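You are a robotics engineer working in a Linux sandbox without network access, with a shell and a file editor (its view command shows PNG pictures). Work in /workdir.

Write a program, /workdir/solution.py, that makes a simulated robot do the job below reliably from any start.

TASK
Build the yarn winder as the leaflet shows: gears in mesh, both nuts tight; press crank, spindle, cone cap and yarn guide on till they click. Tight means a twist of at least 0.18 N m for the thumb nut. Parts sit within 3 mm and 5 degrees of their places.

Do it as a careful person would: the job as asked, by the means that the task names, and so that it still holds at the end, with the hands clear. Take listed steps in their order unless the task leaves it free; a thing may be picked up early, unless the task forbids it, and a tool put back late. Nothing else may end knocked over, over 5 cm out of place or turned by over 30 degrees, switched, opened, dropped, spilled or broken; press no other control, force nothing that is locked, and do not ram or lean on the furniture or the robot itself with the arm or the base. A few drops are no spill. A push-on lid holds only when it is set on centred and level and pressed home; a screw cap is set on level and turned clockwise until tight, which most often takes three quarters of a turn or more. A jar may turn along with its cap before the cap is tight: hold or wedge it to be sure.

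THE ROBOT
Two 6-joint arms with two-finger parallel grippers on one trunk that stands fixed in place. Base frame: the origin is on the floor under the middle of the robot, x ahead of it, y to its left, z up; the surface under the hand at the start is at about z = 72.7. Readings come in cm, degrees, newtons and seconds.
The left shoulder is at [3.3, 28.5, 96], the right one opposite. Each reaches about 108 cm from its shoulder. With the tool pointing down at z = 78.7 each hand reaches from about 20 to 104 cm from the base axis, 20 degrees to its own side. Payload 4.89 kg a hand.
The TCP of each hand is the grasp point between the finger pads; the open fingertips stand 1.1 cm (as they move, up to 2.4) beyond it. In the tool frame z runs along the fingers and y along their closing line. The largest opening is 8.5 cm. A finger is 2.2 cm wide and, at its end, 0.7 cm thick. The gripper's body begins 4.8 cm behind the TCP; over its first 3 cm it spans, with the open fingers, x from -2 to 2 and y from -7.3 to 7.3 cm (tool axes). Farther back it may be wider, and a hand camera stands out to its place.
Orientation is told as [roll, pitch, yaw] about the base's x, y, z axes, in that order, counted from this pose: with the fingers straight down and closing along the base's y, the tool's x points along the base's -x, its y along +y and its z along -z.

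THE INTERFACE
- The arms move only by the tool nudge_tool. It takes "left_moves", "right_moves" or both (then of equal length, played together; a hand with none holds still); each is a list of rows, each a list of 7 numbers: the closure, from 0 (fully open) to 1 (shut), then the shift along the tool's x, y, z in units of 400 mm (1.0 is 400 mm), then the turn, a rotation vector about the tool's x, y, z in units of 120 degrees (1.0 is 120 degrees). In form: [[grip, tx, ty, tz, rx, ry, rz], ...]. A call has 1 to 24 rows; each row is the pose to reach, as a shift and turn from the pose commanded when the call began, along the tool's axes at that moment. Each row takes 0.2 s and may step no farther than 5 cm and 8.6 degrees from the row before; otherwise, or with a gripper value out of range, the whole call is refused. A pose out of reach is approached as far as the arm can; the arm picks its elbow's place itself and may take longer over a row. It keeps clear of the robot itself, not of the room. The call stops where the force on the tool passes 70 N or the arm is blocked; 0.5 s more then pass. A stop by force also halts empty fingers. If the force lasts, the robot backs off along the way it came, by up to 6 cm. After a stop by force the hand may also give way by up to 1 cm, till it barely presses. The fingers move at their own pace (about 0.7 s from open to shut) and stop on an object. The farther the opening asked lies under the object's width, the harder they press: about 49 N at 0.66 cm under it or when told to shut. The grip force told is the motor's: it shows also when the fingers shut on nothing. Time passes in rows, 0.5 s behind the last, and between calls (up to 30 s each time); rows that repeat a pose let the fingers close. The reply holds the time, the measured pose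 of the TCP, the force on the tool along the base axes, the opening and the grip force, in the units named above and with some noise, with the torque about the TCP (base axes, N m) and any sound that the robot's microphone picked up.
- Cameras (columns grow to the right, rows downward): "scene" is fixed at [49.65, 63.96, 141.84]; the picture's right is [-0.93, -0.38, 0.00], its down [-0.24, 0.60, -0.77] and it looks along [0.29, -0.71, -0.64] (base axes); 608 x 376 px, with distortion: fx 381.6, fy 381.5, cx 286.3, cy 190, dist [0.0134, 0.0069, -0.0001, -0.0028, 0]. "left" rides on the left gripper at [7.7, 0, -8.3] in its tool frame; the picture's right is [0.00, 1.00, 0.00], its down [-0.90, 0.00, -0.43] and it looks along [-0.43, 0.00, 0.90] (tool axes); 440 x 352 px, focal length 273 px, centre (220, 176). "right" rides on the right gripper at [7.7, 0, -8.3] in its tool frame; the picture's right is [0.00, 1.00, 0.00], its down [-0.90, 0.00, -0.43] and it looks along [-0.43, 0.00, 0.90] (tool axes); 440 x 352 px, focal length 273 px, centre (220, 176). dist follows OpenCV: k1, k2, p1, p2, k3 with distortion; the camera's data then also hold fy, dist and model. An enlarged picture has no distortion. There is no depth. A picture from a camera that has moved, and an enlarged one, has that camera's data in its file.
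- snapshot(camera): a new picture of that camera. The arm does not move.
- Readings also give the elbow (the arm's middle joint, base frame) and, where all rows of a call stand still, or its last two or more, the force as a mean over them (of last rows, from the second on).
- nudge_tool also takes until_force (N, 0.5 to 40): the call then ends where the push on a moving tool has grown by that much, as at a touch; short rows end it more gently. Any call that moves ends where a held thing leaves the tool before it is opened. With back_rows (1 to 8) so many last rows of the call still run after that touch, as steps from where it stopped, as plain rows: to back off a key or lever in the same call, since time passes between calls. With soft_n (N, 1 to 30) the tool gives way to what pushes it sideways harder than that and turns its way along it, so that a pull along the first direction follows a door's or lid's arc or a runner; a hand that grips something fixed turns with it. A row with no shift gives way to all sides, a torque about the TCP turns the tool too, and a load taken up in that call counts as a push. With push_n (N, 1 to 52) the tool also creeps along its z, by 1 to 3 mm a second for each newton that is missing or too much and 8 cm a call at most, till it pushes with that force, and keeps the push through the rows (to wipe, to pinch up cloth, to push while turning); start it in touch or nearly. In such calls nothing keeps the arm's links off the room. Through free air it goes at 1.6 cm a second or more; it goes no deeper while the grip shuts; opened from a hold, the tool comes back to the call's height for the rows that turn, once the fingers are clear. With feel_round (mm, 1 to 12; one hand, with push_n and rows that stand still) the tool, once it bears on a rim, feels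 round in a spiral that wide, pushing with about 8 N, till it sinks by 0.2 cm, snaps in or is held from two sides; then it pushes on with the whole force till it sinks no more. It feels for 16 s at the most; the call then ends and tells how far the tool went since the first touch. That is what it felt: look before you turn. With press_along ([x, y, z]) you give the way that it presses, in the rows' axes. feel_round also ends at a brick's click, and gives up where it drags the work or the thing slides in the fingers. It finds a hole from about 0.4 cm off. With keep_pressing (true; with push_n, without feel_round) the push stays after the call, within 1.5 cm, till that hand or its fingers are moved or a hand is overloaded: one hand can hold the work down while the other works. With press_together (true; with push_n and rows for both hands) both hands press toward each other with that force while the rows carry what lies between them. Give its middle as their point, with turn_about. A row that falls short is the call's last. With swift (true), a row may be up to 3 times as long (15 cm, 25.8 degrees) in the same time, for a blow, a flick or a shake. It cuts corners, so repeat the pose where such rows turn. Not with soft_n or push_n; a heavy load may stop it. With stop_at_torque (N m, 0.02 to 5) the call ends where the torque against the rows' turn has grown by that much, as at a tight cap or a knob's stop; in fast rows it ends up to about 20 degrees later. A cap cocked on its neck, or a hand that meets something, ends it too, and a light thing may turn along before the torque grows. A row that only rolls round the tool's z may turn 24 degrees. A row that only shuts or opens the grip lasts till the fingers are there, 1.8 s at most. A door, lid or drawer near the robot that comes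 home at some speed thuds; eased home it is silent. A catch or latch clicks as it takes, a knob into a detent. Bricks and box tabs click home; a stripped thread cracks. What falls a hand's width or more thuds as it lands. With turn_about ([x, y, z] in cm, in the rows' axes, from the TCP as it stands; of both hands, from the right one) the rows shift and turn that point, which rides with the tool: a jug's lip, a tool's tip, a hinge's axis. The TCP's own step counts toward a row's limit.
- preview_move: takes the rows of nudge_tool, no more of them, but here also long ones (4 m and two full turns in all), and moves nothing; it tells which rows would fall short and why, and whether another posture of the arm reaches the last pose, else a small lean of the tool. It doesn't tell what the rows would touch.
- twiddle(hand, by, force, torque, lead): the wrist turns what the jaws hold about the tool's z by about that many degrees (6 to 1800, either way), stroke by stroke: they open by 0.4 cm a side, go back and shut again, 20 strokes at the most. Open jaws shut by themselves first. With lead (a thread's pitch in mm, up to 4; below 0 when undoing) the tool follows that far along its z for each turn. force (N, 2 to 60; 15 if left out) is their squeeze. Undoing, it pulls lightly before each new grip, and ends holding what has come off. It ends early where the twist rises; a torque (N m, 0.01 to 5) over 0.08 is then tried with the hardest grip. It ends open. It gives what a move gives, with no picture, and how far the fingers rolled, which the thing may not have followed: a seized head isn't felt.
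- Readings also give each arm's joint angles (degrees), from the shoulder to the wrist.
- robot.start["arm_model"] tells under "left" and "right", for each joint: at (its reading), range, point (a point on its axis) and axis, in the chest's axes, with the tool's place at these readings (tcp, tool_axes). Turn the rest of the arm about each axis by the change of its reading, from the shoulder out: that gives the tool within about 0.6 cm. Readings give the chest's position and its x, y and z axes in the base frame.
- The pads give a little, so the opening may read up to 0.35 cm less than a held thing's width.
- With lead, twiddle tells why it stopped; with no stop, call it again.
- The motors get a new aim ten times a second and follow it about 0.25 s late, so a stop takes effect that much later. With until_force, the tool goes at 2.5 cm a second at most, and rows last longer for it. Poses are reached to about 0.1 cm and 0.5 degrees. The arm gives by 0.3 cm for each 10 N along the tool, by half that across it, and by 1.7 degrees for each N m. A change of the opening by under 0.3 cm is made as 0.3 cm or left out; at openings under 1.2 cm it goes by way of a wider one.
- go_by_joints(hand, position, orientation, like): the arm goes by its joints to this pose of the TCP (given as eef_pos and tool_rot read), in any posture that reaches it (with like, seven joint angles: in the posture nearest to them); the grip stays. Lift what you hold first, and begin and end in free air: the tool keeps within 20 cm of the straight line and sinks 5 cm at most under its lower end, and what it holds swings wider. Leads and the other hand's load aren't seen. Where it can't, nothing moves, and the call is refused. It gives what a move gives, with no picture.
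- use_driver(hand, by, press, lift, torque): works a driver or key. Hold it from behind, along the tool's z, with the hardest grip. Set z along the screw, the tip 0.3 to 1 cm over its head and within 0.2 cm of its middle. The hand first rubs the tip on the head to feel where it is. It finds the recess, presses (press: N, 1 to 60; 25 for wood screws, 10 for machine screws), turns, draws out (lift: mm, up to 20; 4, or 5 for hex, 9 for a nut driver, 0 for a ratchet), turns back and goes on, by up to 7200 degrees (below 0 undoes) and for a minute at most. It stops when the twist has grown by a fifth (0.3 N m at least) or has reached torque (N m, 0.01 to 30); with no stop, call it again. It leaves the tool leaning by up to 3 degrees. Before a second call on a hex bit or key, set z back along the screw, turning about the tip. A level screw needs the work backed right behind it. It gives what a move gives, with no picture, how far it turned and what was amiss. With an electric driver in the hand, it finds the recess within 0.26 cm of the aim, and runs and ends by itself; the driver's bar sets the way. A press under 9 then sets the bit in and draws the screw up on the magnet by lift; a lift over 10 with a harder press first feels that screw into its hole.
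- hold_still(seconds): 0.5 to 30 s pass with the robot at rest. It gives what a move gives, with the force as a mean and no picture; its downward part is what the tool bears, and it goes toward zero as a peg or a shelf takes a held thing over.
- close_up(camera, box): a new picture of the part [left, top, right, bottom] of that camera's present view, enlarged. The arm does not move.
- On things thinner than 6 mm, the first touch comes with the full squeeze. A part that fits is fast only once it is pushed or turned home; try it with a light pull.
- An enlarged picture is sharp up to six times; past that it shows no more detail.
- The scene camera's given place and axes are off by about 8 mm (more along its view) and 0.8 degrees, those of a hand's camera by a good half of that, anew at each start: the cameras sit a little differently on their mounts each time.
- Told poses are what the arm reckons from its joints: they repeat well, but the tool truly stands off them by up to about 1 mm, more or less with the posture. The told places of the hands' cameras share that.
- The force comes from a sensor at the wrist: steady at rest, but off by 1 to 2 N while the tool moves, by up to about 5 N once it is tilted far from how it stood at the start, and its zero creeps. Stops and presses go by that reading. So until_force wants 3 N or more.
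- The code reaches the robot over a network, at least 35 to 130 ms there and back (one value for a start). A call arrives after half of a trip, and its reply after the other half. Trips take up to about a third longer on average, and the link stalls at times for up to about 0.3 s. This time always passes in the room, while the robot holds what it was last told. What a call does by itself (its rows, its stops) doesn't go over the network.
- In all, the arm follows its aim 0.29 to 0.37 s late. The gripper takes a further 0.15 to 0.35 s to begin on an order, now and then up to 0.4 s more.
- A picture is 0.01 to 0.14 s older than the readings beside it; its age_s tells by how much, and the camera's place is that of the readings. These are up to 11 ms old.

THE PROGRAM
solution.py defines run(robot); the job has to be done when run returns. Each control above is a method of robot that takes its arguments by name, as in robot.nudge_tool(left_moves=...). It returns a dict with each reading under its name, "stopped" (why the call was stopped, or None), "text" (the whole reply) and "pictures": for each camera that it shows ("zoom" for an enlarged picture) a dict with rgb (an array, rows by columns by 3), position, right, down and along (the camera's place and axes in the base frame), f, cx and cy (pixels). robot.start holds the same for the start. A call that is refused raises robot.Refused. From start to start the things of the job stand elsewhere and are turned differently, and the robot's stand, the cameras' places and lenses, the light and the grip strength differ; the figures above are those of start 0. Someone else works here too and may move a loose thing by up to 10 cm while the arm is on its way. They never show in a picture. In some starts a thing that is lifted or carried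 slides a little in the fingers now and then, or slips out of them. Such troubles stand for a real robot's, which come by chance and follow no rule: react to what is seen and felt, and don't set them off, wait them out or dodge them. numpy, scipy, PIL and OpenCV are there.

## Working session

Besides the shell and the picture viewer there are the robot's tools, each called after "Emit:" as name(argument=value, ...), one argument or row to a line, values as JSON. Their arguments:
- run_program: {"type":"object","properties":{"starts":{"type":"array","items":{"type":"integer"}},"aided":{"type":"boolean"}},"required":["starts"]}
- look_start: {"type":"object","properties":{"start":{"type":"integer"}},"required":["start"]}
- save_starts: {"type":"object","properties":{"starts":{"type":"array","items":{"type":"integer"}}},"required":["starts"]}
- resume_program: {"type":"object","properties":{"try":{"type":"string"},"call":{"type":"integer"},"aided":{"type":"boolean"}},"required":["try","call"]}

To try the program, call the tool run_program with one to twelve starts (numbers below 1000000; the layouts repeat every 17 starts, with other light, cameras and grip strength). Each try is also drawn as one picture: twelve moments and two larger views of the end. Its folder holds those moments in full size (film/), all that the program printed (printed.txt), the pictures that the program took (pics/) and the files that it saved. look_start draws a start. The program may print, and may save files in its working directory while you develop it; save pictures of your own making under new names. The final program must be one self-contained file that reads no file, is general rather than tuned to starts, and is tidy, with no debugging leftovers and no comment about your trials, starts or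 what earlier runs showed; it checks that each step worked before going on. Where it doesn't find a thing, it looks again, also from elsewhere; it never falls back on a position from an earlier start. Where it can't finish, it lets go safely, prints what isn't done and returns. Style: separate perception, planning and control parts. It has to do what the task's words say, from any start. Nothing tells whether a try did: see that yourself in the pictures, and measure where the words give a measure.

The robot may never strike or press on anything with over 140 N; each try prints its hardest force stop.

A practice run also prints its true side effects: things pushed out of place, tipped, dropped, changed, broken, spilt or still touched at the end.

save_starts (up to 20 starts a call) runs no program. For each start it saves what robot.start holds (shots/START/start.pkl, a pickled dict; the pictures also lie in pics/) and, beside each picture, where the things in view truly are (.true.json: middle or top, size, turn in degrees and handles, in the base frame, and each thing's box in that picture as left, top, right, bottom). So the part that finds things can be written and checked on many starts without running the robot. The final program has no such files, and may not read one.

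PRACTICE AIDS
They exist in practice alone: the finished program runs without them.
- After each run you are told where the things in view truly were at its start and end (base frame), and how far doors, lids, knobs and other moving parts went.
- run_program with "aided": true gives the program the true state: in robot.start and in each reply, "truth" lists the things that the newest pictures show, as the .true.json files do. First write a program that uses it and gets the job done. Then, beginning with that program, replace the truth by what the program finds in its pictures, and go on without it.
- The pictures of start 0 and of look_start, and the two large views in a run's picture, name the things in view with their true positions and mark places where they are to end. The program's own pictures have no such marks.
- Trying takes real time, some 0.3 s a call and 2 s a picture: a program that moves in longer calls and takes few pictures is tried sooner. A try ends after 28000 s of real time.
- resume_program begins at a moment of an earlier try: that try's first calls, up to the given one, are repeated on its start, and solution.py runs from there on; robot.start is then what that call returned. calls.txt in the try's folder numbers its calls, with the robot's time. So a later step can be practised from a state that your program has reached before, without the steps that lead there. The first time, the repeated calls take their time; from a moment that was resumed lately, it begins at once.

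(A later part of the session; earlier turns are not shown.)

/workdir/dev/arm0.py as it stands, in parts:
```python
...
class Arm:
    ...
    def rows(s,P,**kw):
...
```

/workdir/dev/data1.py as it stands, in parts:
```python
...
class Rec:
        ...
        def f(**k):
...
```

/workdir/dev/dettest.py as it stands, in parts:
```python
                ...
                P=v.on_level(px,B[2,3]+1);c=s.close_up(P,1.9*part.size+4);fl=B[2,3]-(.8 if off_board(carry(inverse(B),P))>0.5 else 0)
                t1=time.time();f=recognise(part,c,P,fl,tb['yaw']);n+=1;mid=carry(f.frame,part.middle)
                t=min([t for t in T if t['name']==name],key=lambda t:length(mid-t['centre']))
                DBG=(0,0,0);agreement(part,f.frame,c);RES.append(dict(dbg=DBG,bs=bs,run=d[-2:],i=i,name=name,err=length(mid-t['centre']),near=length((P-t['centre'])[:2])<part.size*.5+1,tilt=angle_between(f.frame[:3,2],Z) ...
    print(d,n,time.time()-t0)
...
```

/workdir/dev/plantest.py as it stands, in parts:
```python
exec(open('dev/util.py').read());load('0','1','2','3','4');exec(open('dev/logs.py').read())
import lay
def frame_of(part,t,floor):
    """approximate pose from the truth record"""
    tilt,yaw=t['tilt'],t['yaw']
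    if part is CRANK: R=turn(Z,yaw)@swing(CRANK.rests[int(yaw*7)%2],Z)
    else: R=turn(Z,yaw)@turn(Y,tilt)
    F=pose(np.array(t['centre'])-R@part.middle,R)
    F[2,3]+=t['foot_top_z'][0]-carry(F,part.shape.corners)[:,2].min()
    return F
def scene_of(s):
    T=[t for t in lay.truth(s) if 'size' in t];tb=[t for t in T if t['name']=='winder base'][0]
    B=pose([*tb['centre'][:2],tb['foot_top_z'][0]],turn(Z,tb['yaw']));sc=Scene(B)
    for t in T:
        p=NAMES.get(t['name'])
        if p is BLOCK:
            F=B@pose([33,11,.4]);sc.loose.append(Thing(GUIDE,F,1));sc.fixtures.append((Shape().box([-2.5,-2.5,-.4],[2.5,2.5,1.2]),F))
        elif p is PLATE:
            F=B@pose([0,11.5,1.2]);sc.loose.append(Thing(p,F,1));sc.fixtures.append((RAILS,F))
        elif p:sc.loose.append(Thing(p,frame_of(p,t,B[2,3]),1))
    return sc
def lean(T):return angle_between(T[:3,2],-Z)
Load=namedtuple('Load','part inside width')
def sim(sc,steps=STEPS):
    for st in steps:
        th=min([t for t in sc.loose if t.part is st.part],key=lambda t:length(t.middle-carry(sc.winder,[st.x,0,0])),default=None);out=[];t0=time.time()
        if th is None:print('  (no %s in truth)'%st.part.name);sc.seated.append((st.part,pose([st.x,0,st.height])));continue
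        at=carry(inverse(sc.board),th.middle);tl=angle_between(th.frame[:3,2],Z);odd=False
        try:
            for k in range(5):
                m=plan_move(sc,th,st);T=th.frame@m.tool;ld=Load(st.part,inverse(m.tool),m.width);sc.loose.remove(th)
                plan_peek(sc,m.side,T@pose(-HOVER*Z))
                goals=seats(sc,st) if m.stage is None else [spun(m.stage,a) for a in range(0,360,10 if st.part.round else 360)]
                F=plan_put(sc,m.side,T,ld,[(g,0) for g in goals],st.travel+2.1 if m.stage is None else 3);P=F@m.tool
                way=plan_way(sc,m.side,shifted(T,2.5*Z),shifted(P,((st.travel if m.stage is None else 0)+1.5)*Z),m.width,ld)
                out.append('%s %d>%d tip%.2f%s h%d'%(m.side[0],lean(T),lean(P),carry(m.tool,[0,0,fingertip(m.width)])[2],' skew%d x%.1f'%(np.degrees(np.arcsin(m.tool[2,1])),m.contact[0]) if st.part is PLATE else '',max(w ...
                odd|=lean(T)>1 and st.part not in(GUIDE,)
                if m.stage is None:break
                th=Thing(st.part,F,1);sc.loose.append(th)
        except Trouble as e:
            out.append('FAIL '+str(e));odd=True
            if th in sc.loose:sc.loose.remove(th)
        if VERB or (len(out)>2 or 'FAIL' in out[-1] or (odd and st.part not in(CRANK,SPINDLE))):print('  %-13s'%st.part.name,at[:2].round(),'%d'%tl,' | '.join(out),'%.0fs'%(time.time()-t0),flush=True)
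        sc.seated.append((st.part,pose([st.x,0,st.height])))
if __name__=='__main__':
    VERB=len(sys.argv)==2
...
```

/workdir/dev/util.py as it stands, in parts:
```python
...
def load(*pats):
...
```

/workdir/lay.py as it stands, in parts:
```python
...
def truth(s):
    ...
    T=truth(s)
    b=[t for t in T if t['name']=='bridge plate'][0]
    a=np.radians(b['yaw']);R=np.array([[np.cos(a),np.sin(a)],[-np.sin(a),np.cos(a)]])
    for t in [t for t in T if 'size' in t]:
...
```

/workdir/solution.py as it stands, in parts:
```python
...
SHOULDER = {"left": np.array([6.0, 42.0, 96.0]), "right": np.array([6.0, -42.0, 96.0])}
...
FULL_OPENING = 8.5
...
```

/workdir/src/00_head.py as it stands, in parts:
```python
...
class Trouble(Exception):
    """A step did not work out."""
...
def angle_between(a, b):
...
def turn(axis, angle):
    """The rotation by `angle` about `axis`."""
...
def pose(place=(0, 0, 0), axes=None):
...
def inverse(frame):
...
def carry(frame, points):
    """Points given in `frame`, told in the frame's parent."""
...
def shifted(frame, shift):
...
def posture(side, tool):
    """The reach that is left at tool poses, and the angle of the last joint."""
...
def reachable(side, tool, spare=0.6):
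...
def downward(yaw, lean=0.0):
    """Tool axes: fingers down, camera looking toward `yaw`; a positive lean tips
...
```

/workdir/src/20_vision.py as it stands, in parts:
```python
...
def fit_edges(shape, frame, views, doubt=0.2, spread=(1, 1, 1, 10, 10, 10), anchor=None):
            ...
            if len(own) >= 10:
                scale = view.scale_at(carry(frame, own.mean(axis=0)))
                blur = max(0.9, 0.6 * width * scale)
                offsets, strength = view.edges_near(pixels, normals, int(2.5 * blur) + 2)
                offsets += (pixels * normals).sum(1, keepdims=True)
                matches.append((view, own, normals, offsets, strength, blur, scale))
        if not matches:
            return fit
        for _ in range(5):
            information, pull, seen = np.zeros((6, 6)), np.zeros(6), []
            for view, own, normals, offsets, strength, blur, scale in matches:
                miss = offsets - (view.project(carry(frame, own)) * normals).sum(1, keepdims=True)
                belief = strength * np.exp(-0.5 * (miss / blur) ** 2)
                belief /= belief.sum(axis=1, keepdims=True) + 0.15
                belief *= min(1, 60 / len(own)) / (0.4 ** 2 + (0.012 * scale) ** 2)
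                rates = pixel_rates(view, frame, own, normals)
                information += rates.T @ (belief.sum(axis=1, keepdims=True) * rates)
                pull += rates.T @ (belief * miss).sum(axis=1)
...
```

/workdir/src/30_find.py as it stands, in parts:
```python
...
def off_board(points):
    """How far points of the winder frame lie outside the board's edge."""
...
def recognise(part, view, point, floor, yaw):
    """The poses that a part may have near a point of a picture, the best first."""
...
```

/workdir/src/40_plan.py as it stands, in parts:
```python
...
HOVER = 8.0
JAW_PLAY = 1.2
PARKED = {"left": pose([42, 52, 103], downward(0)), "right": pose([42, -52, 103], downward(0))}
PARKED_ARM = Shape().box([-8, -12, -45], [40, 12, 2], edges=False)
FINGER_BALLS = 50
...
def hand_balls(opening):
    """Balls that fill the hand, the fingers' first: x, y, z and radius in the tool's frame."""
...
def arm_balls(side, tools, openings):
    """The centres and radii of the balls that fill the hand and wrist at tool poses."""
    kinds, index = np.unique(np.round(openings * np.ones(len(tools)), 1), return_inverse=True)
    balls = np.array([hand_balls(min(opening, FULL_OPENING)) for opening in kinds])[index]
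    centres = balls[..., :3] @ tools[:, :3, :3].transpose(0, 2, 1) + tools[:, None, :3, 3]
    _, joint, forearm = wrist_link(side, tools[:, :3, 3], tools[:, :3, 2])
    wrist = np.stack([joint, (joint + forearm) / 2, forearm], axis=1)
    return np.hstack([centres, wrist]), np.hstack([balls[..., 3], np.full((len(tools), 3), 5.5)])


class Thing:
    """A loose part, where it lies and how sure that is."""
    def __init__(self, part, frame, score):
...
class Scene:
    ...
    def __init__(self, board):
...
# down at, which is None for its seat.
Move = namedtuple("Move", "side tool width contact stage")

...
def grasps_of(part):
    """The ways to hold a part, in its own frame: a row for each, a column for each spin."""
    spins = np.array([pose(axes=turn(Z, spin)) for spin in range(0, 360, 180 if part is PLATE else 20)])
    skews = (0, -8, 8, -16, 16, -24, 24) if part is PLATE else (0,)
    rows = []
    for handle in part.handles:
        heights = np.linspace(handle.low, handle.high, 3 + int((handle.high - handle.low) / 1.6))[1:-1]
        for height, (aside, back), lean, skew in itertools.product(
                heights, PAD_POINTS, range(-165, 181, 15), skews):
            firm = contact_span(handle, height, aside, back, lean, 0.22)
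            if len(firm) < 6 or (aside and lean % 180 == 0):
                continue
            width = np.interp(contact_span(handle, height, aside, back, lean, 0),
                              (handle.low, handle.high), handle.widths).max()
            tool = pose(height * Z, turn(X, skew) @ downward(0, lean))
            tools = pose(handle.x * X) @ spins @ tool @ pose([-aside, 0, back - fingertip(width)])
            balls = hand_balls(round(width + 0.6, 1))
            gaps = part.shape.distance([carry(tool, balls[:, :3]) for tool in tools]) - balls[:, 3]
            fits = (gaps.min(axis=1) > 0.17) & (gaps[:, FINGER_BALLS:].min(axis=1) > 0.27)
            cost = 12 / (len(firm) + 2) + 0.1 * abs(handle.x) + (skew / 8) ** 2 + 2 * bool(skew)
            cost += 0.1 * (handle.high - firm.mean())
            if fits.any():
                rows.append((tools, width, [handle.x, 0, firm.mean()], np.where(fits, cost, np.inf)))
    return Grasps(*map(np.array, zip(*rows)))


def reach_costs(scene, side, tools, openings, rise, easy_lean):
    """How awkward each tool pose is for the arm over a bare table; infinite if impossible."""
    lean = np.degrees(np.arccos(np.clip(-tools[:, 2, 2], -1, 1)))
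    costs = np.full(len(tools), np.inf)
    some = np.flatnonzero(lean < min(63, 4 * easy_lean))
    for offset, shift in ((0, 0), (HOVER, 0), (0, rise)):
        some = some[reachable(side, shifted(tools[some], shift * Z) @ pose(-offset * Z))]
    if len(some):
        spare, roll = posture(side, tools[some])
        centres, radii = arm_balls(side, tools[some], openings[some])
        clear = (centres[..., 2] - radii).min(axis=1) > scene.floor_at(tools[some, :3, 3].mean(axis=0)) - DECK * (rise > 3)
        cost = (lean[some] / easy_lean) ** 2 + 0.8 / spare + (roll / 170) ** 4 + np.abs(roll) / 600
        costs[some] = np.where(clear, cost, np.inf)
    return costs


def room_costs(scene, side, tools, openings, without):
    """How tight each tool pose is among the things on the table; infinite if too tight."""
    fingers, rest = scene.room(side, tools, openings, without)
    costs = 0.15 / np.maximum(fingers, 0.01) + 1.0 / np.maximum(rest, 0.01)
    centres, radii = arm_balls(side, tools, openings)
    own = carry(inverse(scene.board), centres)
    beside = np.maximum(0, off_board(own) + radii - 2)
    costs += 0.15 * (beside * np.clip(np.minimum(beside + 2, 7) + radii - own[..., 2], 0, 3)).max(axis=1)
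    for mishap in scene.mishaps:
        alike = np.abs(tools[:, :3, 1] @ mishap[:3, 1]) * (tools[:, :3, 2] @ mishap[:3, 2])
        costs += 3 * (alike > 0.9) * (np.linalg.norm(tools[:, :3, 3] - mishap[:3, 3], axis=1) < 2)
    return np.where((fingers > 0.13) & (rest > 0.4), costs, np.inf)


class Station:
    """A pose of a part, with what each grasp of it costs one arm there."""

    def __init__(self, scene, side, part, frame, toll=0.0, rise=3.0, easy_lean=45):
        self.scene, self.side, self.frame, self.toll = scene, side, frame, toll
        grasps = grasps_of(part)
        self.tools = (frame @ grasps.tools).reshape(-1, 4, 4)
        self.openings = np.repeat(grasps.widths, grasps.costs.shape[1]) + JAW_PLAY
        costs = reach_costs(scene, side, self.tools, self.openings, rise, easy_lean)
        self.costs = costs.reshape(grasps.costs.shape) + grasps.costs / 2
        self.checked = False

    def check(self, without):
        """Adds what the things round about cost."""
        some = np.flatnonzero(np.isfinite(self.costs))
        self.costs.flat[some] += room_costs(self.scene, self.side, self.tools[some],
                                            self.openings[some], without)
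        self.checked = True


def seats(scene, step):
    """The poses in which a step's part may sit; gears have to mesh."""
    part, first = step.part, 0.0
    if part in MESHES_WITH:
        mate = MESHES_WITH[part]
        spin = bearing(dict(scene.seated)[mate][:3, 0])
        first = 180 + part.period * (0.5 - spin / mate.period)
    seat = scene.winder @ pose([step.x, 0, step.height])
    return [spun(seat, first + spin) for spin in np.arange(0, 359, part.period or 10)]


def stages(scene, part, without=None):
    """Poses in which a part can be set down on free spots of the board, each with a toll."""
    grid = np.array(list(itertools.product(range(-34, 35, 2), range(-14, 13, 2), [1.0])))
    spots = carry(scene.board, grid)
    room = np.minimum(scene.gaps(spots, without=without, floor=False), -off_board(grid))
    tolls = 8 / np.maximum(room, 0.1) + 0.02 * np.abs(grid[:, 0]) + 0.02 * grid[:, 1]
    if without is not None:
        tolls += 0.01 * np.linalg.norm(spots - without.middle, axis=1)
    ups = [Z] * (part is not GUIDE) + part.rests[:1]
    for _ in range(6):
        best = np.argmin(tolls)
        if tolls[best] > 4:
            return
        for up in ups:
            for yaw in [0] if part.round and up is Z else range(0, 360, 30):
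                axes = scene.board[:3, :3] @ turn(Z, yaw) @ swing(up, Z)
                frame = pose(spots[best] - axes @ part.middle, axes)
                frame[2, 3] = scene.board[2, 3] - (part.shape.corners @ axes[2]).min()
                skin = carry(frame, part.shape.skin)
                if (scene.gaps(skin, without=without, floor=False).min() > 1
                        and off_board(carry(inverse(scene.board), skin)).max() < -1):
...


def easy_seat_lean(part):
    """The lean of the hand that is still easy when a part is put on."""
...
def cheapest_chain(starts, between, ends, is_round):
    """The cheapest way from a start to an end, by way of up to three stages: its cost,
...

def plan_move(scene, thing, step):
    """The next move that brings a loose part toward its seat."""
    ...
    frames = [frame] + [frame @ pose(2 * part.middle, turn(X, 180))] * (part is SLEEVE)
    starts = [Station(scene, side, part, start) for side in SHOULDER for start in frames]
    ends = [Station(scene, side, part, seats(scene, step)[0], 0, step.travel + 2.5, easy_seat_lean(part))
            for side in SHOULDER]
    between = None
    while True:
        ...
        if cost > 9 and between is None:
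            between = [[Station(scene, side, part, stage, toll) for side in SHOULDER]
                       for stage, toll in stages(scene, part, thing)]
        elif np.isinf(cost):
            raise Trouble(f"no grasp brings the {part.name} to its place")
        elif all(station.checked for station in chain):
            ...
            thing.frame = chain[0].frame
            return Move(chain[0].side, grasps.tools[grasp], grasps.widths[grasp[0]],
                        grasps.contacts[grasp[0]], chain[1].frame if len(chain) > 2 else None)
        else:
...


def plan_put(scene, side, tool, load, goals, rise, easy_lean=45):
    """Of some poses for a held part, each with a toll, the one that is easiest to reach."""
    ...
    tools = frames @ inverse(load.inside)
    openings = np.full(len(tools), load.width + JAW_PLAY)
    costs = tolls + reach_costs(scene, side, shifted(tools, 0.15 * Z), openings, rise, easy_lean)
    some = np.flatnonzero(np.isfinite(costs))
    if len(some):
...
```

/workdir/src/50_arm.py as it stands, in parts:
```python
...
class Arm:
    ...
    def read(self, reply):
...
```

```bash
cd /workdir && python - <<'E'
s=open('src/40_plan.py').read()
a=s.index('def reach_costs(');b=s.index('def room_costs(')
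s=s[:a]+'''def reach_costs(side, tools, rise, easy_lean):
    """How awkward each tool pose is for the arm; infinite where it can't get there, draw
    back or rise."""
    lean = np.degrees(np.arccos(np.clip(-tools[:, 2, 2], -1, 1)))
    some = np.flatnonzero(lean < min(63, 4 * easy_lean))
    for back, up in ((0, 0), (HOVER, 0), (0, rise)):
        some = some[reachable(side, shifted(tools[some], up * Z) @ pose(-back * Z))]
    spare, roll = posture(side, tools[some])
    costs = np.full(len(tools), np.inf)
    costs[some] = (lean[some] / easy_lean) ** 2 + 0.8 / spare + (roll / 170) ** 4 + np.abs(roll) / 600
    return costs


'''+s[b:]
s=s.replace("reach_costs(scene, side, self.tools, self.openings, rise, easy_lean)","reach_costs(side, self.tools, rise, easy_lean)")
s=s.replace("reach_costs(scene, side, shifted(tools, 0.15 * Z), openings, rise, easy_lean)","reach_costs(side, tools, rise, easy_lean)")
s=s.replace('''    def check(self, without):''','''    def keep_over(self, floor):
        """Rules out the grasps that reach under a height."""
        some = np.flatnonzero(np.isfinite(self.costs))
        centres, radii = arm_balls(self.side, self.tools[some], self.openings[some])
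        self.costs.flat[some[(centres[..., 2] - radii).min(axis=1) < floor]] = np.inf
        return self

    def check(self, without):''')
s=s.replace("Station(scene, side, part, stage, toll) for side in SHOULDER]","Station(scene, side, part, stage, toll).keep_over(scene.board[2, 3] + 0.13)\n                        for side in SHOULDER]")
s=s.replace("    balls = np.array([hand_balls(min(opening, FULL_OPENING)) for opening in kinds])[index]","    balls = np.array([hand_balls(min(opening, FULL_OPENING)) for opening in [*kinds, 0]])[index]")
s=s.replace("costs = 0.15 / np.maximum(fingers","costs = 0.1 / np.maximum(fingers").replace("cost = 12 / (len(firm) + 2)","cost = 16 / (len(firm) + 2)")
open('src/40_plan.py','w').write(s)
E
cat > /tmp/a.py <<'E'
s=open('dev/plantest.py').read();exec(s[:s.index("if __name__")])
sc=scene_of(7);th=[t for t in sc.loose if t.part is CRANK][0];sc.loose=[th]
for st in STEPS[:8]:sc.seated.append((st.part,pose([st.x,0,st.height])))
g=grasps_of(CRANK);print(g.costs.shape,np.isfinite(g.costs).sum())
for side in SHOULDER:
    a=Station(sc,side,CRANK,th.frame);print(np.isfinite(a.costs).sum());a.check(th);print(np.isfinite(a.costs).sum())
    print(sorted({(g.contacts[i][0],round(angle_between(g.tools[i,j][:3,2],-Z))) for i,j in zip(*np.nonzero(np.isfinite(a.costs)))}))
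    e=Station(sc,side,CRANK,seats(sc,STEPS[8])[0],0,3,13);e.check(th);print('end',np.isfinite(e.costs).sum())
print(len(list(stages(sc,CRANK,th))))
E
python /tmp/a.py
```

```text
(920, 18) 7268
937
0
[]
end 2267
788
0
[]
end 2010
144
```

```bash
cd /workdir && cat >> /tmp/a.py <<'E'
print(carry(th.frame,CRANK.shape.corners)[:,2].min(),sc.board[2,3],[t for t in lay.truth(7) if t['name']=='crank'])
E
python /tmp/a.py | tail -1; python - <<'E'
s=open('/workdir/dev/plantest.py').read()
s=s.replace("F[2,3]+=t['foot_top_z'][0]-carry(F,part.shape.corners)[:,2].min()","F[2,3]+=max(0,floor-carry(F,part.shape.corners)[:,2].min())")
s=s.replace("frame_of(p,t,B[2,3])","frame_of(p,t,B[2,3]-.8*(off_board(carry(inverse(B),t['centre']))>-3))")
open('/workdir/dev/plantest.py','w').write(s)
E
export OMP_NUM_THREADS=1 OPENBLAS_NUM_THREADS=1; (python dev/plantest.py 0 1 2 3 4 5 6 7 8 > /tmp/p0 2>&1 & python dev/plantest.py 9 10 11 12 13 14 15 16 > /tmp/p1 2>&1; wait); cat /tmp/p0 /tmp/p1
```

```text
72.2 73.0 [{'name': 'crank', 'centre': [58.2, 12.0, 74.3], 'size': [7.1, 3.2, 4.2], 'yaw': 48.0, 'tilt': 90, 'foot_top_z': [72.2, 76.4]}]
0 [76.  -6.8 73.6]
  crank         [-23.  -8.] 90 FAIL no grasp brings the crank to its place 6s
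1 [77.6 11.1 74.5]
  spacer sleeve [-32.  18.] 90 FAIL no grasp brings the spacer sleeve to its place 2s
Traceback (most recent call last):
  File "/workdir/dev/plantest.py", line 48, in <module>
    sc=scene_of(s);print(s,sc.board[:3,3]);sim(sc)
  File "/workdir/dev/plantest.py", line 12, in scene_of
    T=[t for t in lay.truth(s) if 'size' in t];tb=[t for t in T if t['name']=='winder base'][0]
                                                  ~~~~~~~~~~~~~~~~~~~~~~~~~~~~~~~~~~~~~~~~~~^^^
IndexError: list index out of range
Traceback (most recent call last):
  File "/workdir/dev/plantest.py", line 48, in <module>
    sc=scene_of(s);print(s,sc.board[:3,3]);sim(sc)
  File "/workdir/dev/plantest.py", line 12, in scene_of
    T=[t for t in lay.truth(s) if 'size' in t];tb=[t for t in T if t['name']=='winder base'][0]
                                                  ~~~~~~~~~~~~~~~~~~~~~~~~~~~~~~~~~~~~~~~~~~^^^
IndexError: list index out of range
```

```bash
cd /workdir && python - <<'E'
s=open('/workdir/dev/plantest.py').read()
s=s.replace("if t['name']=='winder base'][0]\n    B=pose([*tb['centre'][:2],tb['foot_top_z'][0]],turn(Z,tb['yaw']))","if t['name']=='bridge plate'][0]\n    B=pose([*tb['centre'][:2],tb['foot_top_z'][0]],turn(Z,tb['yaw']))@pose([0,-11.5,-1.2])")
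open('/workdir/dev/plantest.py','w').write(s)
E
cat > /tmp/a.py <<'E'
s=open('dev/plantest.py').read();exec(s[:s.index("if __name__")])
sc=scene_of(0);th=[t for t in sc.loose if t.part is CRANK][0];sc.loose=[th]
for st in STEPS[:8]:sc.seated.append((st.part,pose([st.x,0,st.height])))
g=grasps_of(CRANK);print(carry(th.frame,CRANK.shape.corners)[:,2].min(),sc.board[2,3])
def show(a):print(sorted({(float(g.contacts[i][0]),round(angle_between(g.tools[i,j][:3,2],-Z))) for i,j in zip(*np.nonzero(np.isfinite(a.costs)))}))
for side in SHOULDER:
    a=Station(sc,side,CRANK,th.frame);a.check(th);show(a)
    F=next(stages(sc,CRANK,th))[0];a=Station(sc,side,CRANK,F);a.check(th);show(a)
E
python /tmp/a.py
```

```text
73.6 73.6
[(-4.5, 60), (-4.5, 75), (-4.5, 90), (-4.5, 105), (-4.5, 120), (0.0, 75)]
[(-4.5, 0), (-4.5, 15), (-4.5, 30), (-4.5, 45), (-4.5, 60), (0.0, 0), (0.0, 15), (0.0, 30), (0.0, 45), (0.0, 60)]
[(-4.5, 90), (-4.5, 105), (-4.5, 120), (0.0, 75)]
[(-4.5, 0), (-4.5, 15), (-4.5, 30), (-4.5, 45), (-4.5, 60), (0.0, 0), (0.0, 15), (0.0, 30), (0.0, 45), (0.0, 60)]
```

```bash
cd /workdir && sed -i 's/    ups = \[Z\] \* (part is not GUIDE) + part.rests\[:1\]/    ups = [Z] * (part is not GUIDE) + [up for up in part.rests if abs(up[2]) < 0.58]/' src/40_plan.py
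cat > /tmp/a.py <<'E'
s=open('dev/plantest.py').read();exec(s[:s.index("if __name__")])
sc=scene_of(1);P=SLEEVE;th=[t for t in sc.loose if t.part is P and t.frame[2,2]<.5][0];sc.loose=[th]
g=grasps_of(P);print(carry(th.frame,P.shape.corners)[:,2].min(),sc.board[2,3],inverse(sc.board)@th.frame)
def show(a):print(sorted({(float(g.contacts[i][0]),round(angle_between(g.tools[i,j][:3,2],-Z))) for i,j in zip(*np.nonzero(np.isfinite(a.costs)))}))
for side in SHOULDER:
    a=Station(sc,side,P,th.frame);a.check(th);show(a)
    for F,_ in list(stages(sc,P,th))[:2]:a=Station(sc,side,P,F);a.check(th);show(a)
E
python /tmp/a.py
```

```text
73.7 74.5 [[ -0.      0.052  -0.999 -31.057]
 [ -0.     -0.999  -0.052  18.425]
 [ -1.      0.      0.      0.095]
 [  0.      0.      0.      1.   ]]
[]
[(0.0, 0), (0.0, 15), (0.0, 30), (0.0, 45), (0.0, 60)]
[(0.0, 30), (0.0, 45), (0.0, 60), (0.0, 75), (0.0, 90), (0.0, 105), (0.0, 120), (0.0, 135), (0.0, 150)]
[]
[(0.0, 0), (0.0, 15), (0.0, 30), (0.0, 45), (0.0, 60)]
[(0.0, 60), (0.0, 75), (0.0, 90), (0.0, 105), (0.0, 120), (0.0, 135), (0.0, 150)]
```

```bash
cd /workdir && python - <<'E'
s=open('src/40_plan.py').read()
s=s.replace("JAW_PLAY = 1.2\n","JAW_PLAYS = (1.2, 0.5)\n")
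s=s.replace("def __init__(self, scene, side, part, frame, toll=0.0,","def __init__(self, scene, side, part, frame, play, toll=0.0,")
s=s.replace("grasps.costs.shape[1]) + JAW_PLAY","grasps.costs.shape[1]) + play")
s=s.replace('"side tool width contact stage"','"side tool width play contact stage"')
s=s.replace("def plan_move(scene, thing, step):","def plan_move(scene, thing, step, play=JAW_PLAYS[0]):")
s=s.replace("Station(scene, side, part, start)","Station(scene, side, part, start, play)")
s=s.replace("""seats(scene, step)[0], 0, step.travel + 2.5, easy_seat_lean(part))
            for side in SHOULDER]""","""seats(scene, step)[0], play, 0, step.travel + 2.5,
                    easy_seat_lean(part)) for side in SHOULDER]""")
s=s.replace("Station(scene, side, part, stage, toll)","Station(scene, side, part, stage, play, toll)")
s=s.replace("""        elif np.isinf(cost):
""","""        elif np.isinf(cost) and play > JAW_PLAYS[-1]:
            return plan_move(scene, thing, step, JAW_PLAYS[-1])
        elif np.isinf(cost):
""")
s=s.replace("grasps.widths[grasp[0]],\n","grasps.widths[grasp[0]], play,\n")
s=s.replace("load.width + JAW_PLAY)","load.width + load.play)")
open('src/40_plan.py','w').write(s)
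s=open('dev/plantest.py').read()
s=s.replace("R=turn(Z,yaw)@turn(Y,tilt)","R=turn(Z,yaw)@turn(X,tilt)").replace("'part inside width'","'part inside width play'").replace("inverse(m.tool),m.width)","inverse(m.tool),m.width,m.play)")
open('dev/plantest.py','w').write(s)
E
export OMP_NUM_THREADS=1 OPENBLAS_NUM_THREADS=1; (python dev/plantest.py 0 1 2 3 4 5 6 7 8 > /tmp/p0 2>&1 & python dev/plantest.py 9 10 11 12 13 14 15 16 > /tmp/p1 2>&1; wait); cat /tmp/p0 /tmp/p1
```

```text
0 [76.028 -6.798 73.6  ]
  crank         [-23.  -8.] 90 l 1>1 tip3.00 h5 | l 45>45 tip2.15 h7 | r 0>0 tip0.45 h13 71s
1 [77.563 11.098 74.5  ]
  spacer sleeve [-32.  18.] 90 l 30>59 tip1.13 h8 | l 0>0 tip0.70 h12 3s
2 [ 81.442 -30.018  74.6  ]
  small gear    [-21.   6.] 0 r 14>15 tip3.04 h15 0s
  crank         [-29.   7.] 90 r 30>30 tip3.74 h11 | r 45>45 tip2.15 h7 | r 0>0 tip1.50 h15 45s
3 [78.775 23.303 74.8  ]
  crank         [-39.  -3.] 90 l 1>1 tip2.30 h5 | l 60>29 tip2.20 h7 | l 0>0 tip1.50 h15 48s
  spindle       [22. -4.] 106 l 0>0 tip6.23 h5 | r 61>45 tip4.45 h9 | l 0>0 tip6.60 h20 26s
  cone cap      [44. -4.] 180 FAIL no grasp brings the cone cap to its place 2s
4 [81.186 -6.999 73.5  ]
  idler gear    [-38.  12.] 0 l 14>14 tip0.43 h13 0s
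  small gear    [-43.  -2.] 65 l 50>14 tip3.91 h16 0s
  spacer sleeve [-15.  12.] 0 l 14>14 tip0.84 h12 0s
  bridge plate  [ 0. 12.] 0 r 14>14 tip0.04 skew0 x0.0 h13 0s
  yarn cone     [42. -3.] 16 r 16>0 tip4.87 h27 1s
5 [71.007  4.201 74.3  ]
6 [78.675 -8.103 73.7  ]
  small gear    [-20.  11.] 0 l 14>14 tip3.04 h15 0s
  spacer sleeve [-41. -13.] 80 l 20>59 tip1.13 h6 | r 0>0 tip0.70 h12 3s
  crank         [-32.  19.] 90 FAIL no grasp brings the crank to its place 11s
  yarn cone     [42. -5.] 15 r 15>0 tip5.17 h27 1s
7 [71.716 -3.198 73.   ]
8 [75.616 -8.498 73.1  ]
  spindle       [19. -1.] 106 r 1>0 tip4.93 h8 | r 46>59 tip5.85 h10 | r 0>0 tip6.60 h20 35s
9 [86.328 -4.398 74.   ]
  idler gear    [-34. -11.] 0 l 14>14 tip0.43 h13 0s
  bridge plate  [-0. 12.] 0 r 45>45 tip0.47 skew0 x3.5 h13 1s
  crank         [-23.  11.] 90 l 26>26 tip1.16 h13 | l 30>59 tip2.23 h7 | l 0>0 tip1.50 h15 40s
  cone cap      [ 31. -16.] 0 r 14>14 tip0.58 h23 0s
10 [ 69.544 -14.598  74.2  ]
11 [69.507 -1.001 73.   ]
  cone cap      [37. 20.] 180 FAIL no grasp brings the cone cap to its place 2s
12 [79.444  4.002 73.4  ]
  bridge plate  [ 0. 12.] 0 l 14>14 tip0.04 skew0 x0.0 h13 1s
  crank         [-35.  13.] 90 l 1>1 tip2.30 h5 | l 60>29 tip2.20 h7 | l 0>0 tip1.80 h15 48s
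13 [77.942 -7.601 74.6  ]
  spacer sleeve [-29.   6.] 0 l 14>14 tip0.84 h12 0s
14 [78.728 -3.398 73.3  ]
  bridge plate  [ 0. 12.] 0 r 14>14 tip0.04 skew0 x0.0 h13 0s
  crank         [-20.   4.] 90 l 1>1 tip3.00 h13 | l 30>59 tip2.23 h7 | l 0>0 tip1.50 h15 67s
15 [76.142 12.618 73.9  ]
  crank         [-22.   3.] 90 l 1>1 tip3.00 h11 | l 45>45 tip2.15 h7 | l 0>0 tip1.50 h15 72s
  cone cap      [ 36. -15.] 0 r 14>14 tip0.58 h23 0s
16 [82.702 -8.501 73.7  ]
  idler gear    [-33. -12.] 0 r 14>15 tip0.43 h13 0s
  spacer sleeve [-20.  10.] 0 l 14>14 tip0.84 h12 0s
  bridge plate  [ 0. 11.] 0 r 14>14 tip-0.30 skew0 x3.5 h13 0s
  crank         [-27.  19.] 90 FAIL no grasp brings the crank to its place 10s
```

```bash
cd /workdir && cat > /tmp/a.py <<'E'
s=open('dev/plantest.py').read();exec(s[:s.index("if __name__")])
for n,P in((3,CAP),(6,CRANK),(16,CRANK)):
  sc=scene_of(n);th=[t for t in sc.loose if t.part is P and t.frame[2,2]<.5][0];sc.loose=[th]
  g=grasps_of(P);print(carry(th.frame,P.shape.corners)[:,2].min(),sc.board[2,3],inverse(sc.board)@th.frame)
  def show(a):print(sorted({(float(g.contacts[i][0]),round(angle_between(g.tools[i,j][:3,2],-Z))) for i,j in zip(*np.nonzero(np.isfinite(a.costs)))}))
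  for side in SHOULDER:
    a=Station(sc,side,P,th.frame,1.2);a.check(th);show(a)
    if P is CAP:
      for F,_ in list(stages(sc,P,th))[:2]:a=Station(sc,side,P,F,1.2);a.check(th);show(a)
E
python /tmp/a.py
```

```text
74.0 74.8 [[-0.682  0.731  0.    43.999]
 [ 0.731  0.682  0.    -3.874]
 [ 0.     0.    -1.     0.8  ]
 [ 0.     0.     0.     1.   ]]
[(0.0, 120), (0.0, 135), (0.0, 150)]
[(0.0, 0), (0.0, 15), (0.0, 30), (0.0, 45), (0.0, 60)]
[(0.0, 30), (0.0, 45), (0.0, 60), (0.0, 75), (0.0, 90), (0.0, 105), (0.0, 120), (0.0, 135), (0.0, 150)]
[(0.0, 120), (0.0, 135), (0.0, 150), (0.0, 165), (0.0, 180)]
[(0.0, 0), (0.0, 15), (0.0, 30), (0.0, 45), (0.0, 60)]
[(0.0, 90), (0.0, 105), (0.0, 120), (0.0, 135), (0.0, 150)]
73.281705036075 73.7 [[ -0.283  -0.042   0.958 -34.346]
 [ -0.948  -0.14   -0.286  17.667]
 [  0.146  -0.989   0.      1.183]
 [  0.      0.      0.      1.   ]]
[]
[]
73.181705036075 73.7 [[ -0.216   0.032   0.976 -29.659]
 [  0.965  -0.143   0.218  20.481]
 [  0.146   0.989   0.      1.083]
 [  0.      0.      0.      1.   ]]
[]
[]
```

```bash
cd /workdir && python - <<'E'
s=open('src/40_plan.py').read()
s=s.replace('''        heights = np.linspace(handle.low, handle.high, 3 + int((handle.high - handle.low) / 1.6))[1:-1]
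''','''        heights = np.linspace(handle.low, handle.high, 6 if handle.high - handle.low > 4 else 5)[1:-1]
''')
s=s.replace('''    rows = []
    for handle in part.handles:''','''    rows = {}
    for handle in part.handles:''')
s=s.replace('''            if len(firm) < 6 or (aside and lean % 180 == 0):
                continue
''','''            tip = carry(pose(height * Z, downward(0, lean)), [-aside, 0, back])
            kind = (handle, lean, skew, *(tip / (0.1 if lean == 0 else 0.1 + 0.04 * part.size)).round())
            if len(firm) < 6 or (aside and lean % 180 == 0) or kind in rows:
                continue
''')
s=s.replace("0.1 + 0.04 * part.size","0.1 + 0.1 * (handle.high - handle.low)")
s=s.replace("rows.append((tools, width, [handle.x, 0, firm.mean()], np.where(fits, cost, np.inf)))","rows[kind] = tools, width, [handle.x, 0, firm.mean()], np.where(fits, cost, np.inf)")
s=s.replace("zip(*rows)","zip(*rows.values())")
s=s.replace('''def room_costs(scene, side, tools, openings, without):
    """How tight each tool pose is among the things on the table; infinite if too tight."""
    fingers, rest = scene.room(side, tools, openings, without)
    costs = 0.1 / np.maximum(fingers, 0.01) + 1.0 / np.maximum(rest, 0.01)
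''','''def tightness(fingers, rest):
    """What it costs to have so little room round the fingers and the rest of the hand."""
    costs = 0.1 / np.maximum(fingers, 0.01) + 1.0 / np.maximum(rest, 0.01)
    return np.where((fingers > 0.13) & (rest > 0.4), costs, np.inf)


def room_costs(scene, side, tools, openings, without):
    """How tight each tool pose is. Being low beside the board, where other things lie,
    costs more, and so does a pose at which something has gone wrong before."""
    costs = tightness(*scene.room(side, tools, openings, without))
''')
s=s.replace('''axis=1) < 2)
    return np.where((fingers > 0.13) & (rest > 0.4), costs, np.inf)''','''axis=1) < 2)
    return costs''')
a=s.index('class Station:');b=s.index('def seats(')
s=s[:a]+'''class Station:
    """A pose of a part, with what each grasp of it costs one arm there. Until it is
    checked, only the top under the part counts as being in the way."""

    def __init__(self, side, part, frame, play, floor, toll=0.0, rise=3.0, easy_lean=45):
        self.side, self.frame, self.toll, self.checked = side, frame, toll, False
        grasps = grasps_of(part)
        tools = frame @ grasps.tools
        self.costs = grasps.costs / 2
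        self.costs += reach_costs(side, tools.reshape(-1, 4, 4), rise, easy_lean).reshape(len(tools), -1)
        self.possible = np.nonzero(np.isfinite(self.costs))
        self.tools, self.openings = tools[self.possible], grasps.widths[self.possible[0]] + play
        self.bare_costs = self.costs[self.possible]
        centres, radii = arm_balls(side, self.tools, self.openings)
        gaps = np.split(centres[..., 2] - radii - floor, [FINGER_BALLS], axis=1)
        self.costs[self.possible] += 0.4 + tightness(*(group.min(axis=1) for group in gaps))

    def check(self, scene, without):
        if not self.checked:
            room = room_costs(scene, self.side, self.tools, self.openings, without)
            self.costs[self.possible], self.checked = self.bare_costs + room, True


'''+s[b:]
a=s.index('    starts = [Station(');b=s.index('def plan_put(')
s=s[:a]+'''    board, table = scene.board[2, 3], scene.board[2, 3] - BOARD_THICKNESS
    starts = [Station(side, part, start, play, table) for side in SHOULDER for start in frames]
    ends = [Station(side, part, seats(scene, step)[0], play, board, 0, step.travel + 2.5,
                    easy_seat_lean(part)) for side in SHOULDER]
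    between = None
    while True:
        cost, grasp, chain = cheapest_chain(starts, between or [], ends, part.round)
        if cost > 9 and between is None:
            between = [[Station(side, part, stage, play, board, toll) for side in SHOULDER]
                       for stage, toll in stages(scene, part, thing)]
        elif np.isinf(cost) and play > JAW_PLAYS[-1]:
            return plan_move(scene, thing, step, JAW_PLAYS[-1])
        elif np.isinf(cost):
            raise Trouble(f"no grasp brings the {part.name} to its place")
        elif all(station.checked for station in chain):
            grasps = grasps_of(part)
            thing.frame = chain[0].frame
            return Move(chain[0].side, grasps.tools[grasp], grasps.widths[grasp[0]], play,
                        grasps.contacts[grasp[0]], chain[1].frame if len(chain) > 2 else None)
        else:
            for station in chain:
                station.check(scene, thing)


'''+s[b:]
s=s.replace("    for _ in range(6):\n        best = np.argmin(tolls)","    for _ in range(5):\n        best = np.argmin(tolls)")
open('src/40_plan.py','w').write(s)
s=open('dev/dettest.py').read()
s=s.replace("f=recognise(part,c,P,fl,tb['yaw'])","f=recognise(part,c,P,fl,tb['yaw'])[0]").replace("dbg=DBG,","dbg=DBG,rel=inverse(B)@f.frame,")
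open('dev/dettest.py','w').write(s)
s=open('dev/plantest.py').read()
s=s.replace("        elif p:sc.loose","""        elif p and t['tilt']>5 and (rs:=[r for r in RES if int(r['run'])%17==s and r['name']==t['name'] and r['err']<1.5 and abs(r['tilt']-t['tilt'])<10]):
            F=B@max(rs,key=lambda r:r['score'])['rel'];sc.loose.append(Thing(p,shifted(F,t['centre']-carry(F,p.middle)),1))
        elif p:sc.loose""").replace("import lay\n","import lay\nRES=pickle.load(open('/tmp/res0.pkl','rb'))+pickle.load(open('/tmp/res4.pkl','rb'))\n")
s=s.replace("odd|=lean(T)>1 ","odd|=lean(T)>16 ")
open('dev/plantest.py','w').write(s)
E
export OMP_NUM_THREADS=1 OPENBLAS_NUM_THREADS=1; (python dev/dettest.py 0123 & python dev/dettest.py 4567; wait); python dev/detshow.py
```

```text
/workdir/runs/013_start21 181 100.12725853919983
/workdir/runs/014_start18 169 90.38571810722351
/workdir/runs/014_start19 183 97.21511268615723
/workdir/runs/014_start20 182 93.99817132949829
/workdir/runs/014_start23 187 107.92327404022217
/workdir/runs/014_start26 173 94.75364565849304
/workdir/runs/014_start28 175 95.11656332015991
/workdir/runs/014_start33 185 87.87384939193726
large gear 8
   T 21:0.87(e0.2,0/0) 18:0.85(e0.2,0/0) 19:0.80(e0.3,0/0) 20:0.83(e0.2,0/0) 23:0.87(e0.2,0/0) 26:0.89(e0.3,0/0) 28:0.63(e0.4,0/0) 33:0.85(e0.2,0/0)
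   F 23:0.32 20:0.31 23:0.30 28:0.29
idler gear 8
   T 21:0.67(e0.1,0/0) 18:0.85(e0.1,2/0) 19:0.69(e0.1,0/0) 20:0.78(e0.2,0/0) 23:0.85(e0.2,0/0) 26:0.81(e0.1,0/0) 28:0.82(e0.0,0/0) 33:0.78(e0.0,0/0)
   F 18:0.54 21:0.52 20:0.50 20:0.49
small gear 8
   T 21:0.61(e0.3,64/65) 18:0.74(e0.3,0/0) 19:0.80(e0.1,0/0) 20:0.82(e0.2,0/0) 23:0.81(e0.1,0/0) 26:0.65(e0.2,0/0) 28:0.82(e0.3,0/0) 33:0.73(e0.2,0/0)
   F 19:0.33 26:0.30 26:0.28 21:0.28
spacer sleeve 15
   T 21:0.83(e0.2,0/0) 21:0.69(e0.1,1/0) 18:0.78(e0.3,1/0) 18:0.54(e0.4,89/90) 19:0.77(e0.2,1/0) 19:0.67(e1.0,19/0) 20:0.88(e0.2,1/0) 20:0.77(e0.6,7/0) 23:0.88(e0.3,0/0) 26:0.89(e0.2,3/0) 26:0.95(e0.2,0/0) 28:0.93(e0.2,1/0) 28:0.80(e0.4,1/0) 33:0.70(e0.4,3/0) 33:0.87(e0.2,1/0)
   F 28:0.56 28:0.55 21:0.52 21:0.51
thumb nut 15
   T 21:0.69(e0.7,1/0) 18:0.79(e0.1,0/0) 18:0.79(e0.2,0/0) 19:0.70(e0.6,1/0) 19:0.74(e0.2,3/0) 20:0.76(e0.4,2/0) 20:0.70(e0.2,2/0) 23:0.72(e0.2,0/0) 23:0.70(e0.5,1/0) 26:0.83(e0.4,0/0) 26:0.76(e0.3,0/0) 28:0.83(e0.1,0/0) 28:0.91(e0.1,1/0) 33:0.74(e0.2,0/0) 33:0.67(e0.5,1/0)
   F 21:0.46 20:0.45 20:0.45 20:0.43
crank 8
   T 21:0.64(e0.3,93/90) 18:0.65(e0.4,90/90) 19:0.65(e0.1,89/90) 20:0.65(e0.4,94/95) 23:0.55(e0.7,93/93) 26:0.68(e0.4,89/90) 28:0.48(e0.7,86/90) 33:0.53(e0.4,89/89)
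   F 18:0.43 18:0.41 21:0.41 19:0.40
cone spindle 8
   T 21:0.72(e0.5,0/0) 18:0.60(e0.1,90/91) 19:0.65(e0.1,106/106) 20:0.78(e0.2,106/106) 23:0.64(e0.1,106/106) 26:0.68(e0.1,106/106) 28:0.77(e0.1,106/106) 33:0.63(e0.2,106/106)
   F 23:0.44 19:0.43 20:0.42 26:0.42
yarn cone 8
   T 21:0.79(e0.1,16/16) 18:0.77(e0.2,0/0) 19:0.68(e0.2,0/0) 20:0.79(e0.3,0/0) 23:0.80(e0.1,14/15) 26:0.81(e0.2,0/0) 28:0.80(e0.1,0/0) 33:0.79(e0.1,0/0)
   F 23:0.41 21:0.32 28:0.30 20:0.28
cone cap 8
   T 21:0.59(e1.0,7/0) 18:0.79(e0.1,0/0) 19:0.84(e0.1,0/0) 20:0.58(e1.4,174/180) 23:0.76(e0.6,0/0) 26:0.67(e0.3,0/0) 28:0.59(e0.9,175/180) 33:0.75(e0.2,3/0)
   F 28:0.65 23:0.47 23:0.44 23:0.44
23
```

```bash
cd /workdir && export OMP_NUM_THREADS=1 OPENBLAS_NUM_THREADS=1; (python dev/plantest.py 0 1 2 3 4 5 6 7 8 > /tmp/p0 2>&1 & python dev/plantest.py 9 10 11 12 13 14 15 16 > /tmp/p1 2>&1; wait); cat /tmp/p0 /tmp/p1
```

```text
0 [76.028 -6.798 73.6  ]
  crank         [-23.  -8.] 90 l 1>1 tip2.77 h5 | l 60>29 tip2.55 h8 | r 0>0 tip1.62 h15 14s
1 [77.563 11.098 74.5  ]
  spacer sleeve [-32.  18.] 89 l 0>0 tip0.45 h8 | l 59>29 tip0.72 h12 4s
2 [ 81.442 -30.018  74.6  ]
3 [78.775 23.303 74.8  ]
  cone cap      [44. -4.] 174 FAIL no grasp brings the cone cap to its place 2s
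4 [81.186 -6.999 73.5  ]
  small gear    [-43.  -2.] 64 l 49>15 tip3.69 h16 0s
  yarn cone     [42. -3.] 16 r 16>0 tip4.94 h27 1s
5 [71.007  4.201 74.3  ]
6 [78.675 -8.103 73.7  ]
  spacer sleeve [-41. -13.] 80 l 20>59 tip1.20 h6 | r 0>0 tip0.75 h12 3s
  crank         [-32.  19.] 93 FAIL no grasp brings the crank to its place 9s
7 [71.716 -3.198 73.   ]
8 [75.616 -8.498 73.1  ]
  spindle       [19. -1.] 106 r 1>0 tip4.78 h12 | l 46>59 tip4.92 h9 | r 0>0 tip6.58 h20 4s
9 [86.328 -4.398 74.   ]
  bridge plate  [-0. 12.] 0 r 45>45 tip0.41 skew0 x3.5 h13 3s
  crank         [-23.  11.] 89 FAIL no grasp brings the crank to its place 10s
  spindle       [19. -2.] 106 r 1>0 tip4.78 h12 | l 46>59 tip4.92 h9 | r 0>0 tip6.58 h20 3s
10 [ 69.544 -14.598  74.2  ]
11 [69.507 -1.001 73.   ]
  cone cap      [37. 20.] 175 FAIL no grasp brings the cone cap to its place 2s
12 [79.444  4.002 73.4  ]
  crank         [-35.  13.] 90 l 1>1 tip2.52 h5 | l 60>29 tip2.55 h8 | l 0>0 tip1.62 h15 10s
13 [77.942 -7.601 74.6  ]
14 [78.728 -3.398 73.3  ]
  crank         [-20.   4.] 90 l 1>1 tip2.77 h13 | l 30>59 tip2.58 h7 | l 0>0 tip1.62 h15 16s
  spindle       [23. -0.] 106 r 0>0 tip6.34 h5 | r 46>59 tip6.80 h11 | r 0>0 tip6.58 h20 3s
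15 [76.142 12.618 73.9  ]
  crank         [-22.   3.] 90 l 1>1 tip2.77 h11 | l 45>45 tip2.47 h7 | l 0>0 tip1.62 h15 14s
16 [82.702 -8.501 73.7  ]
  crank         [-27.  19.] 89 FAIL no grasp brings the crank to its place 9s
  spindle       [ 15. -10.] 106 r 1>0 tip4.78 h8 | l 46>59 tip4.92 h9 | r 0>0 tip6.58 h20 4s
```

```bash
cd /workdir && sed -i 's/                frame\[2, 3\] = scene.board\[2, 3\] - (part.shape.corners @ axes\[2\]).min()/                frame[2, 3] = scene.board[2, 3] - (part.shape.corners @ axes[2]).min() + 0.3 * (up is not Z)/' src/40_plan.py
cat > /tmp/a.py <<'E'
s=open('dev/plantest.py').read();exec(s[:s.index("if __name__")])
for n,P in((6,CRANK),(9,CRANK),(16,CRANK)):
  sc=scene_of(n);th=[t for t in sc.loose if t.part is P and t.frame[2,2]<.5][0];sc.loose=[th]
  g=grasps_of(P);F=inverse(sc.board)@th.frame;print(n,'hub',carry(F,[0,0,.9]),'knob',carry(F,[-4.5,0,2.6]),'axis',F[:3,2],th.middle)
  def show(a):print(sorted({(float(g.contacts[i][0]),round(angle_between(g.tools[i,j][:3,2],-Z))) for i,j in zip(*np.nonzero(np.isfinite(a.costs)))}))
  for side in SHOULDER:
    a=Station(side,P,th.frame,1.2,sc.board[2,3]-.8);show(a);a.check(sc,th);show(a)
    if len(a.tools):
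        f,r=sc.room(side,a.tools,a.openings,th);print(f.max(),r.max(),r[f>.13].max(initial=-9))
E
python /tmp/a.py; python dev/mont.py -c 2 shots/6/pics/000_left.png shots/16/pics/000_left.png shots/9/pics/000_left.png shots/16/pics/000_scene.png
```

```text
6 hub [-31.45   16.731   1.565] knob [-31.153  21.3     0.09 ] axis [-0.91   0.411 -0.063] [102.8  19.9  74.6]
[(0.0, 75), (0.0, 90), (0.0, 105), (0.0, 120), (0.0, 135), (0.0, 150)]
[(0.0, 135)]
0.25816507468749705 2.1311148334033874 0.9933165647933695
[]
[]
9 hub [-21.462   9.604   1.55 ] knob [-23.555  13.895   0.96 ] axis [-0.996 -0.089  0.007] [99.3 17.6 75.3]
[(-4.5, 30), (-4.5, 45), (-4.5, 60), (-4.5, 75), (0.0, 30), (0.0, 45), (0.0, 60), (0.0, 90)]
[]
2.351923831156455e-05 2.5457654015381053 -9.0
[]
[]
16 hub [-29.006  20.44    0.713] knob [-25.801  16.857   0.904] axis [0.933 0.36  0.01 ] [101.3  19.   74.5]
[(-4.5, 75), (-4.5, 90), (-4.5, 105), (-4.5, 120), (-4.5, 135), (-4.5, 150)]
[(-4.5, 105)]
0.14038143687734816 2.0616152987042966 0.7102041803809698
[]
[]
```

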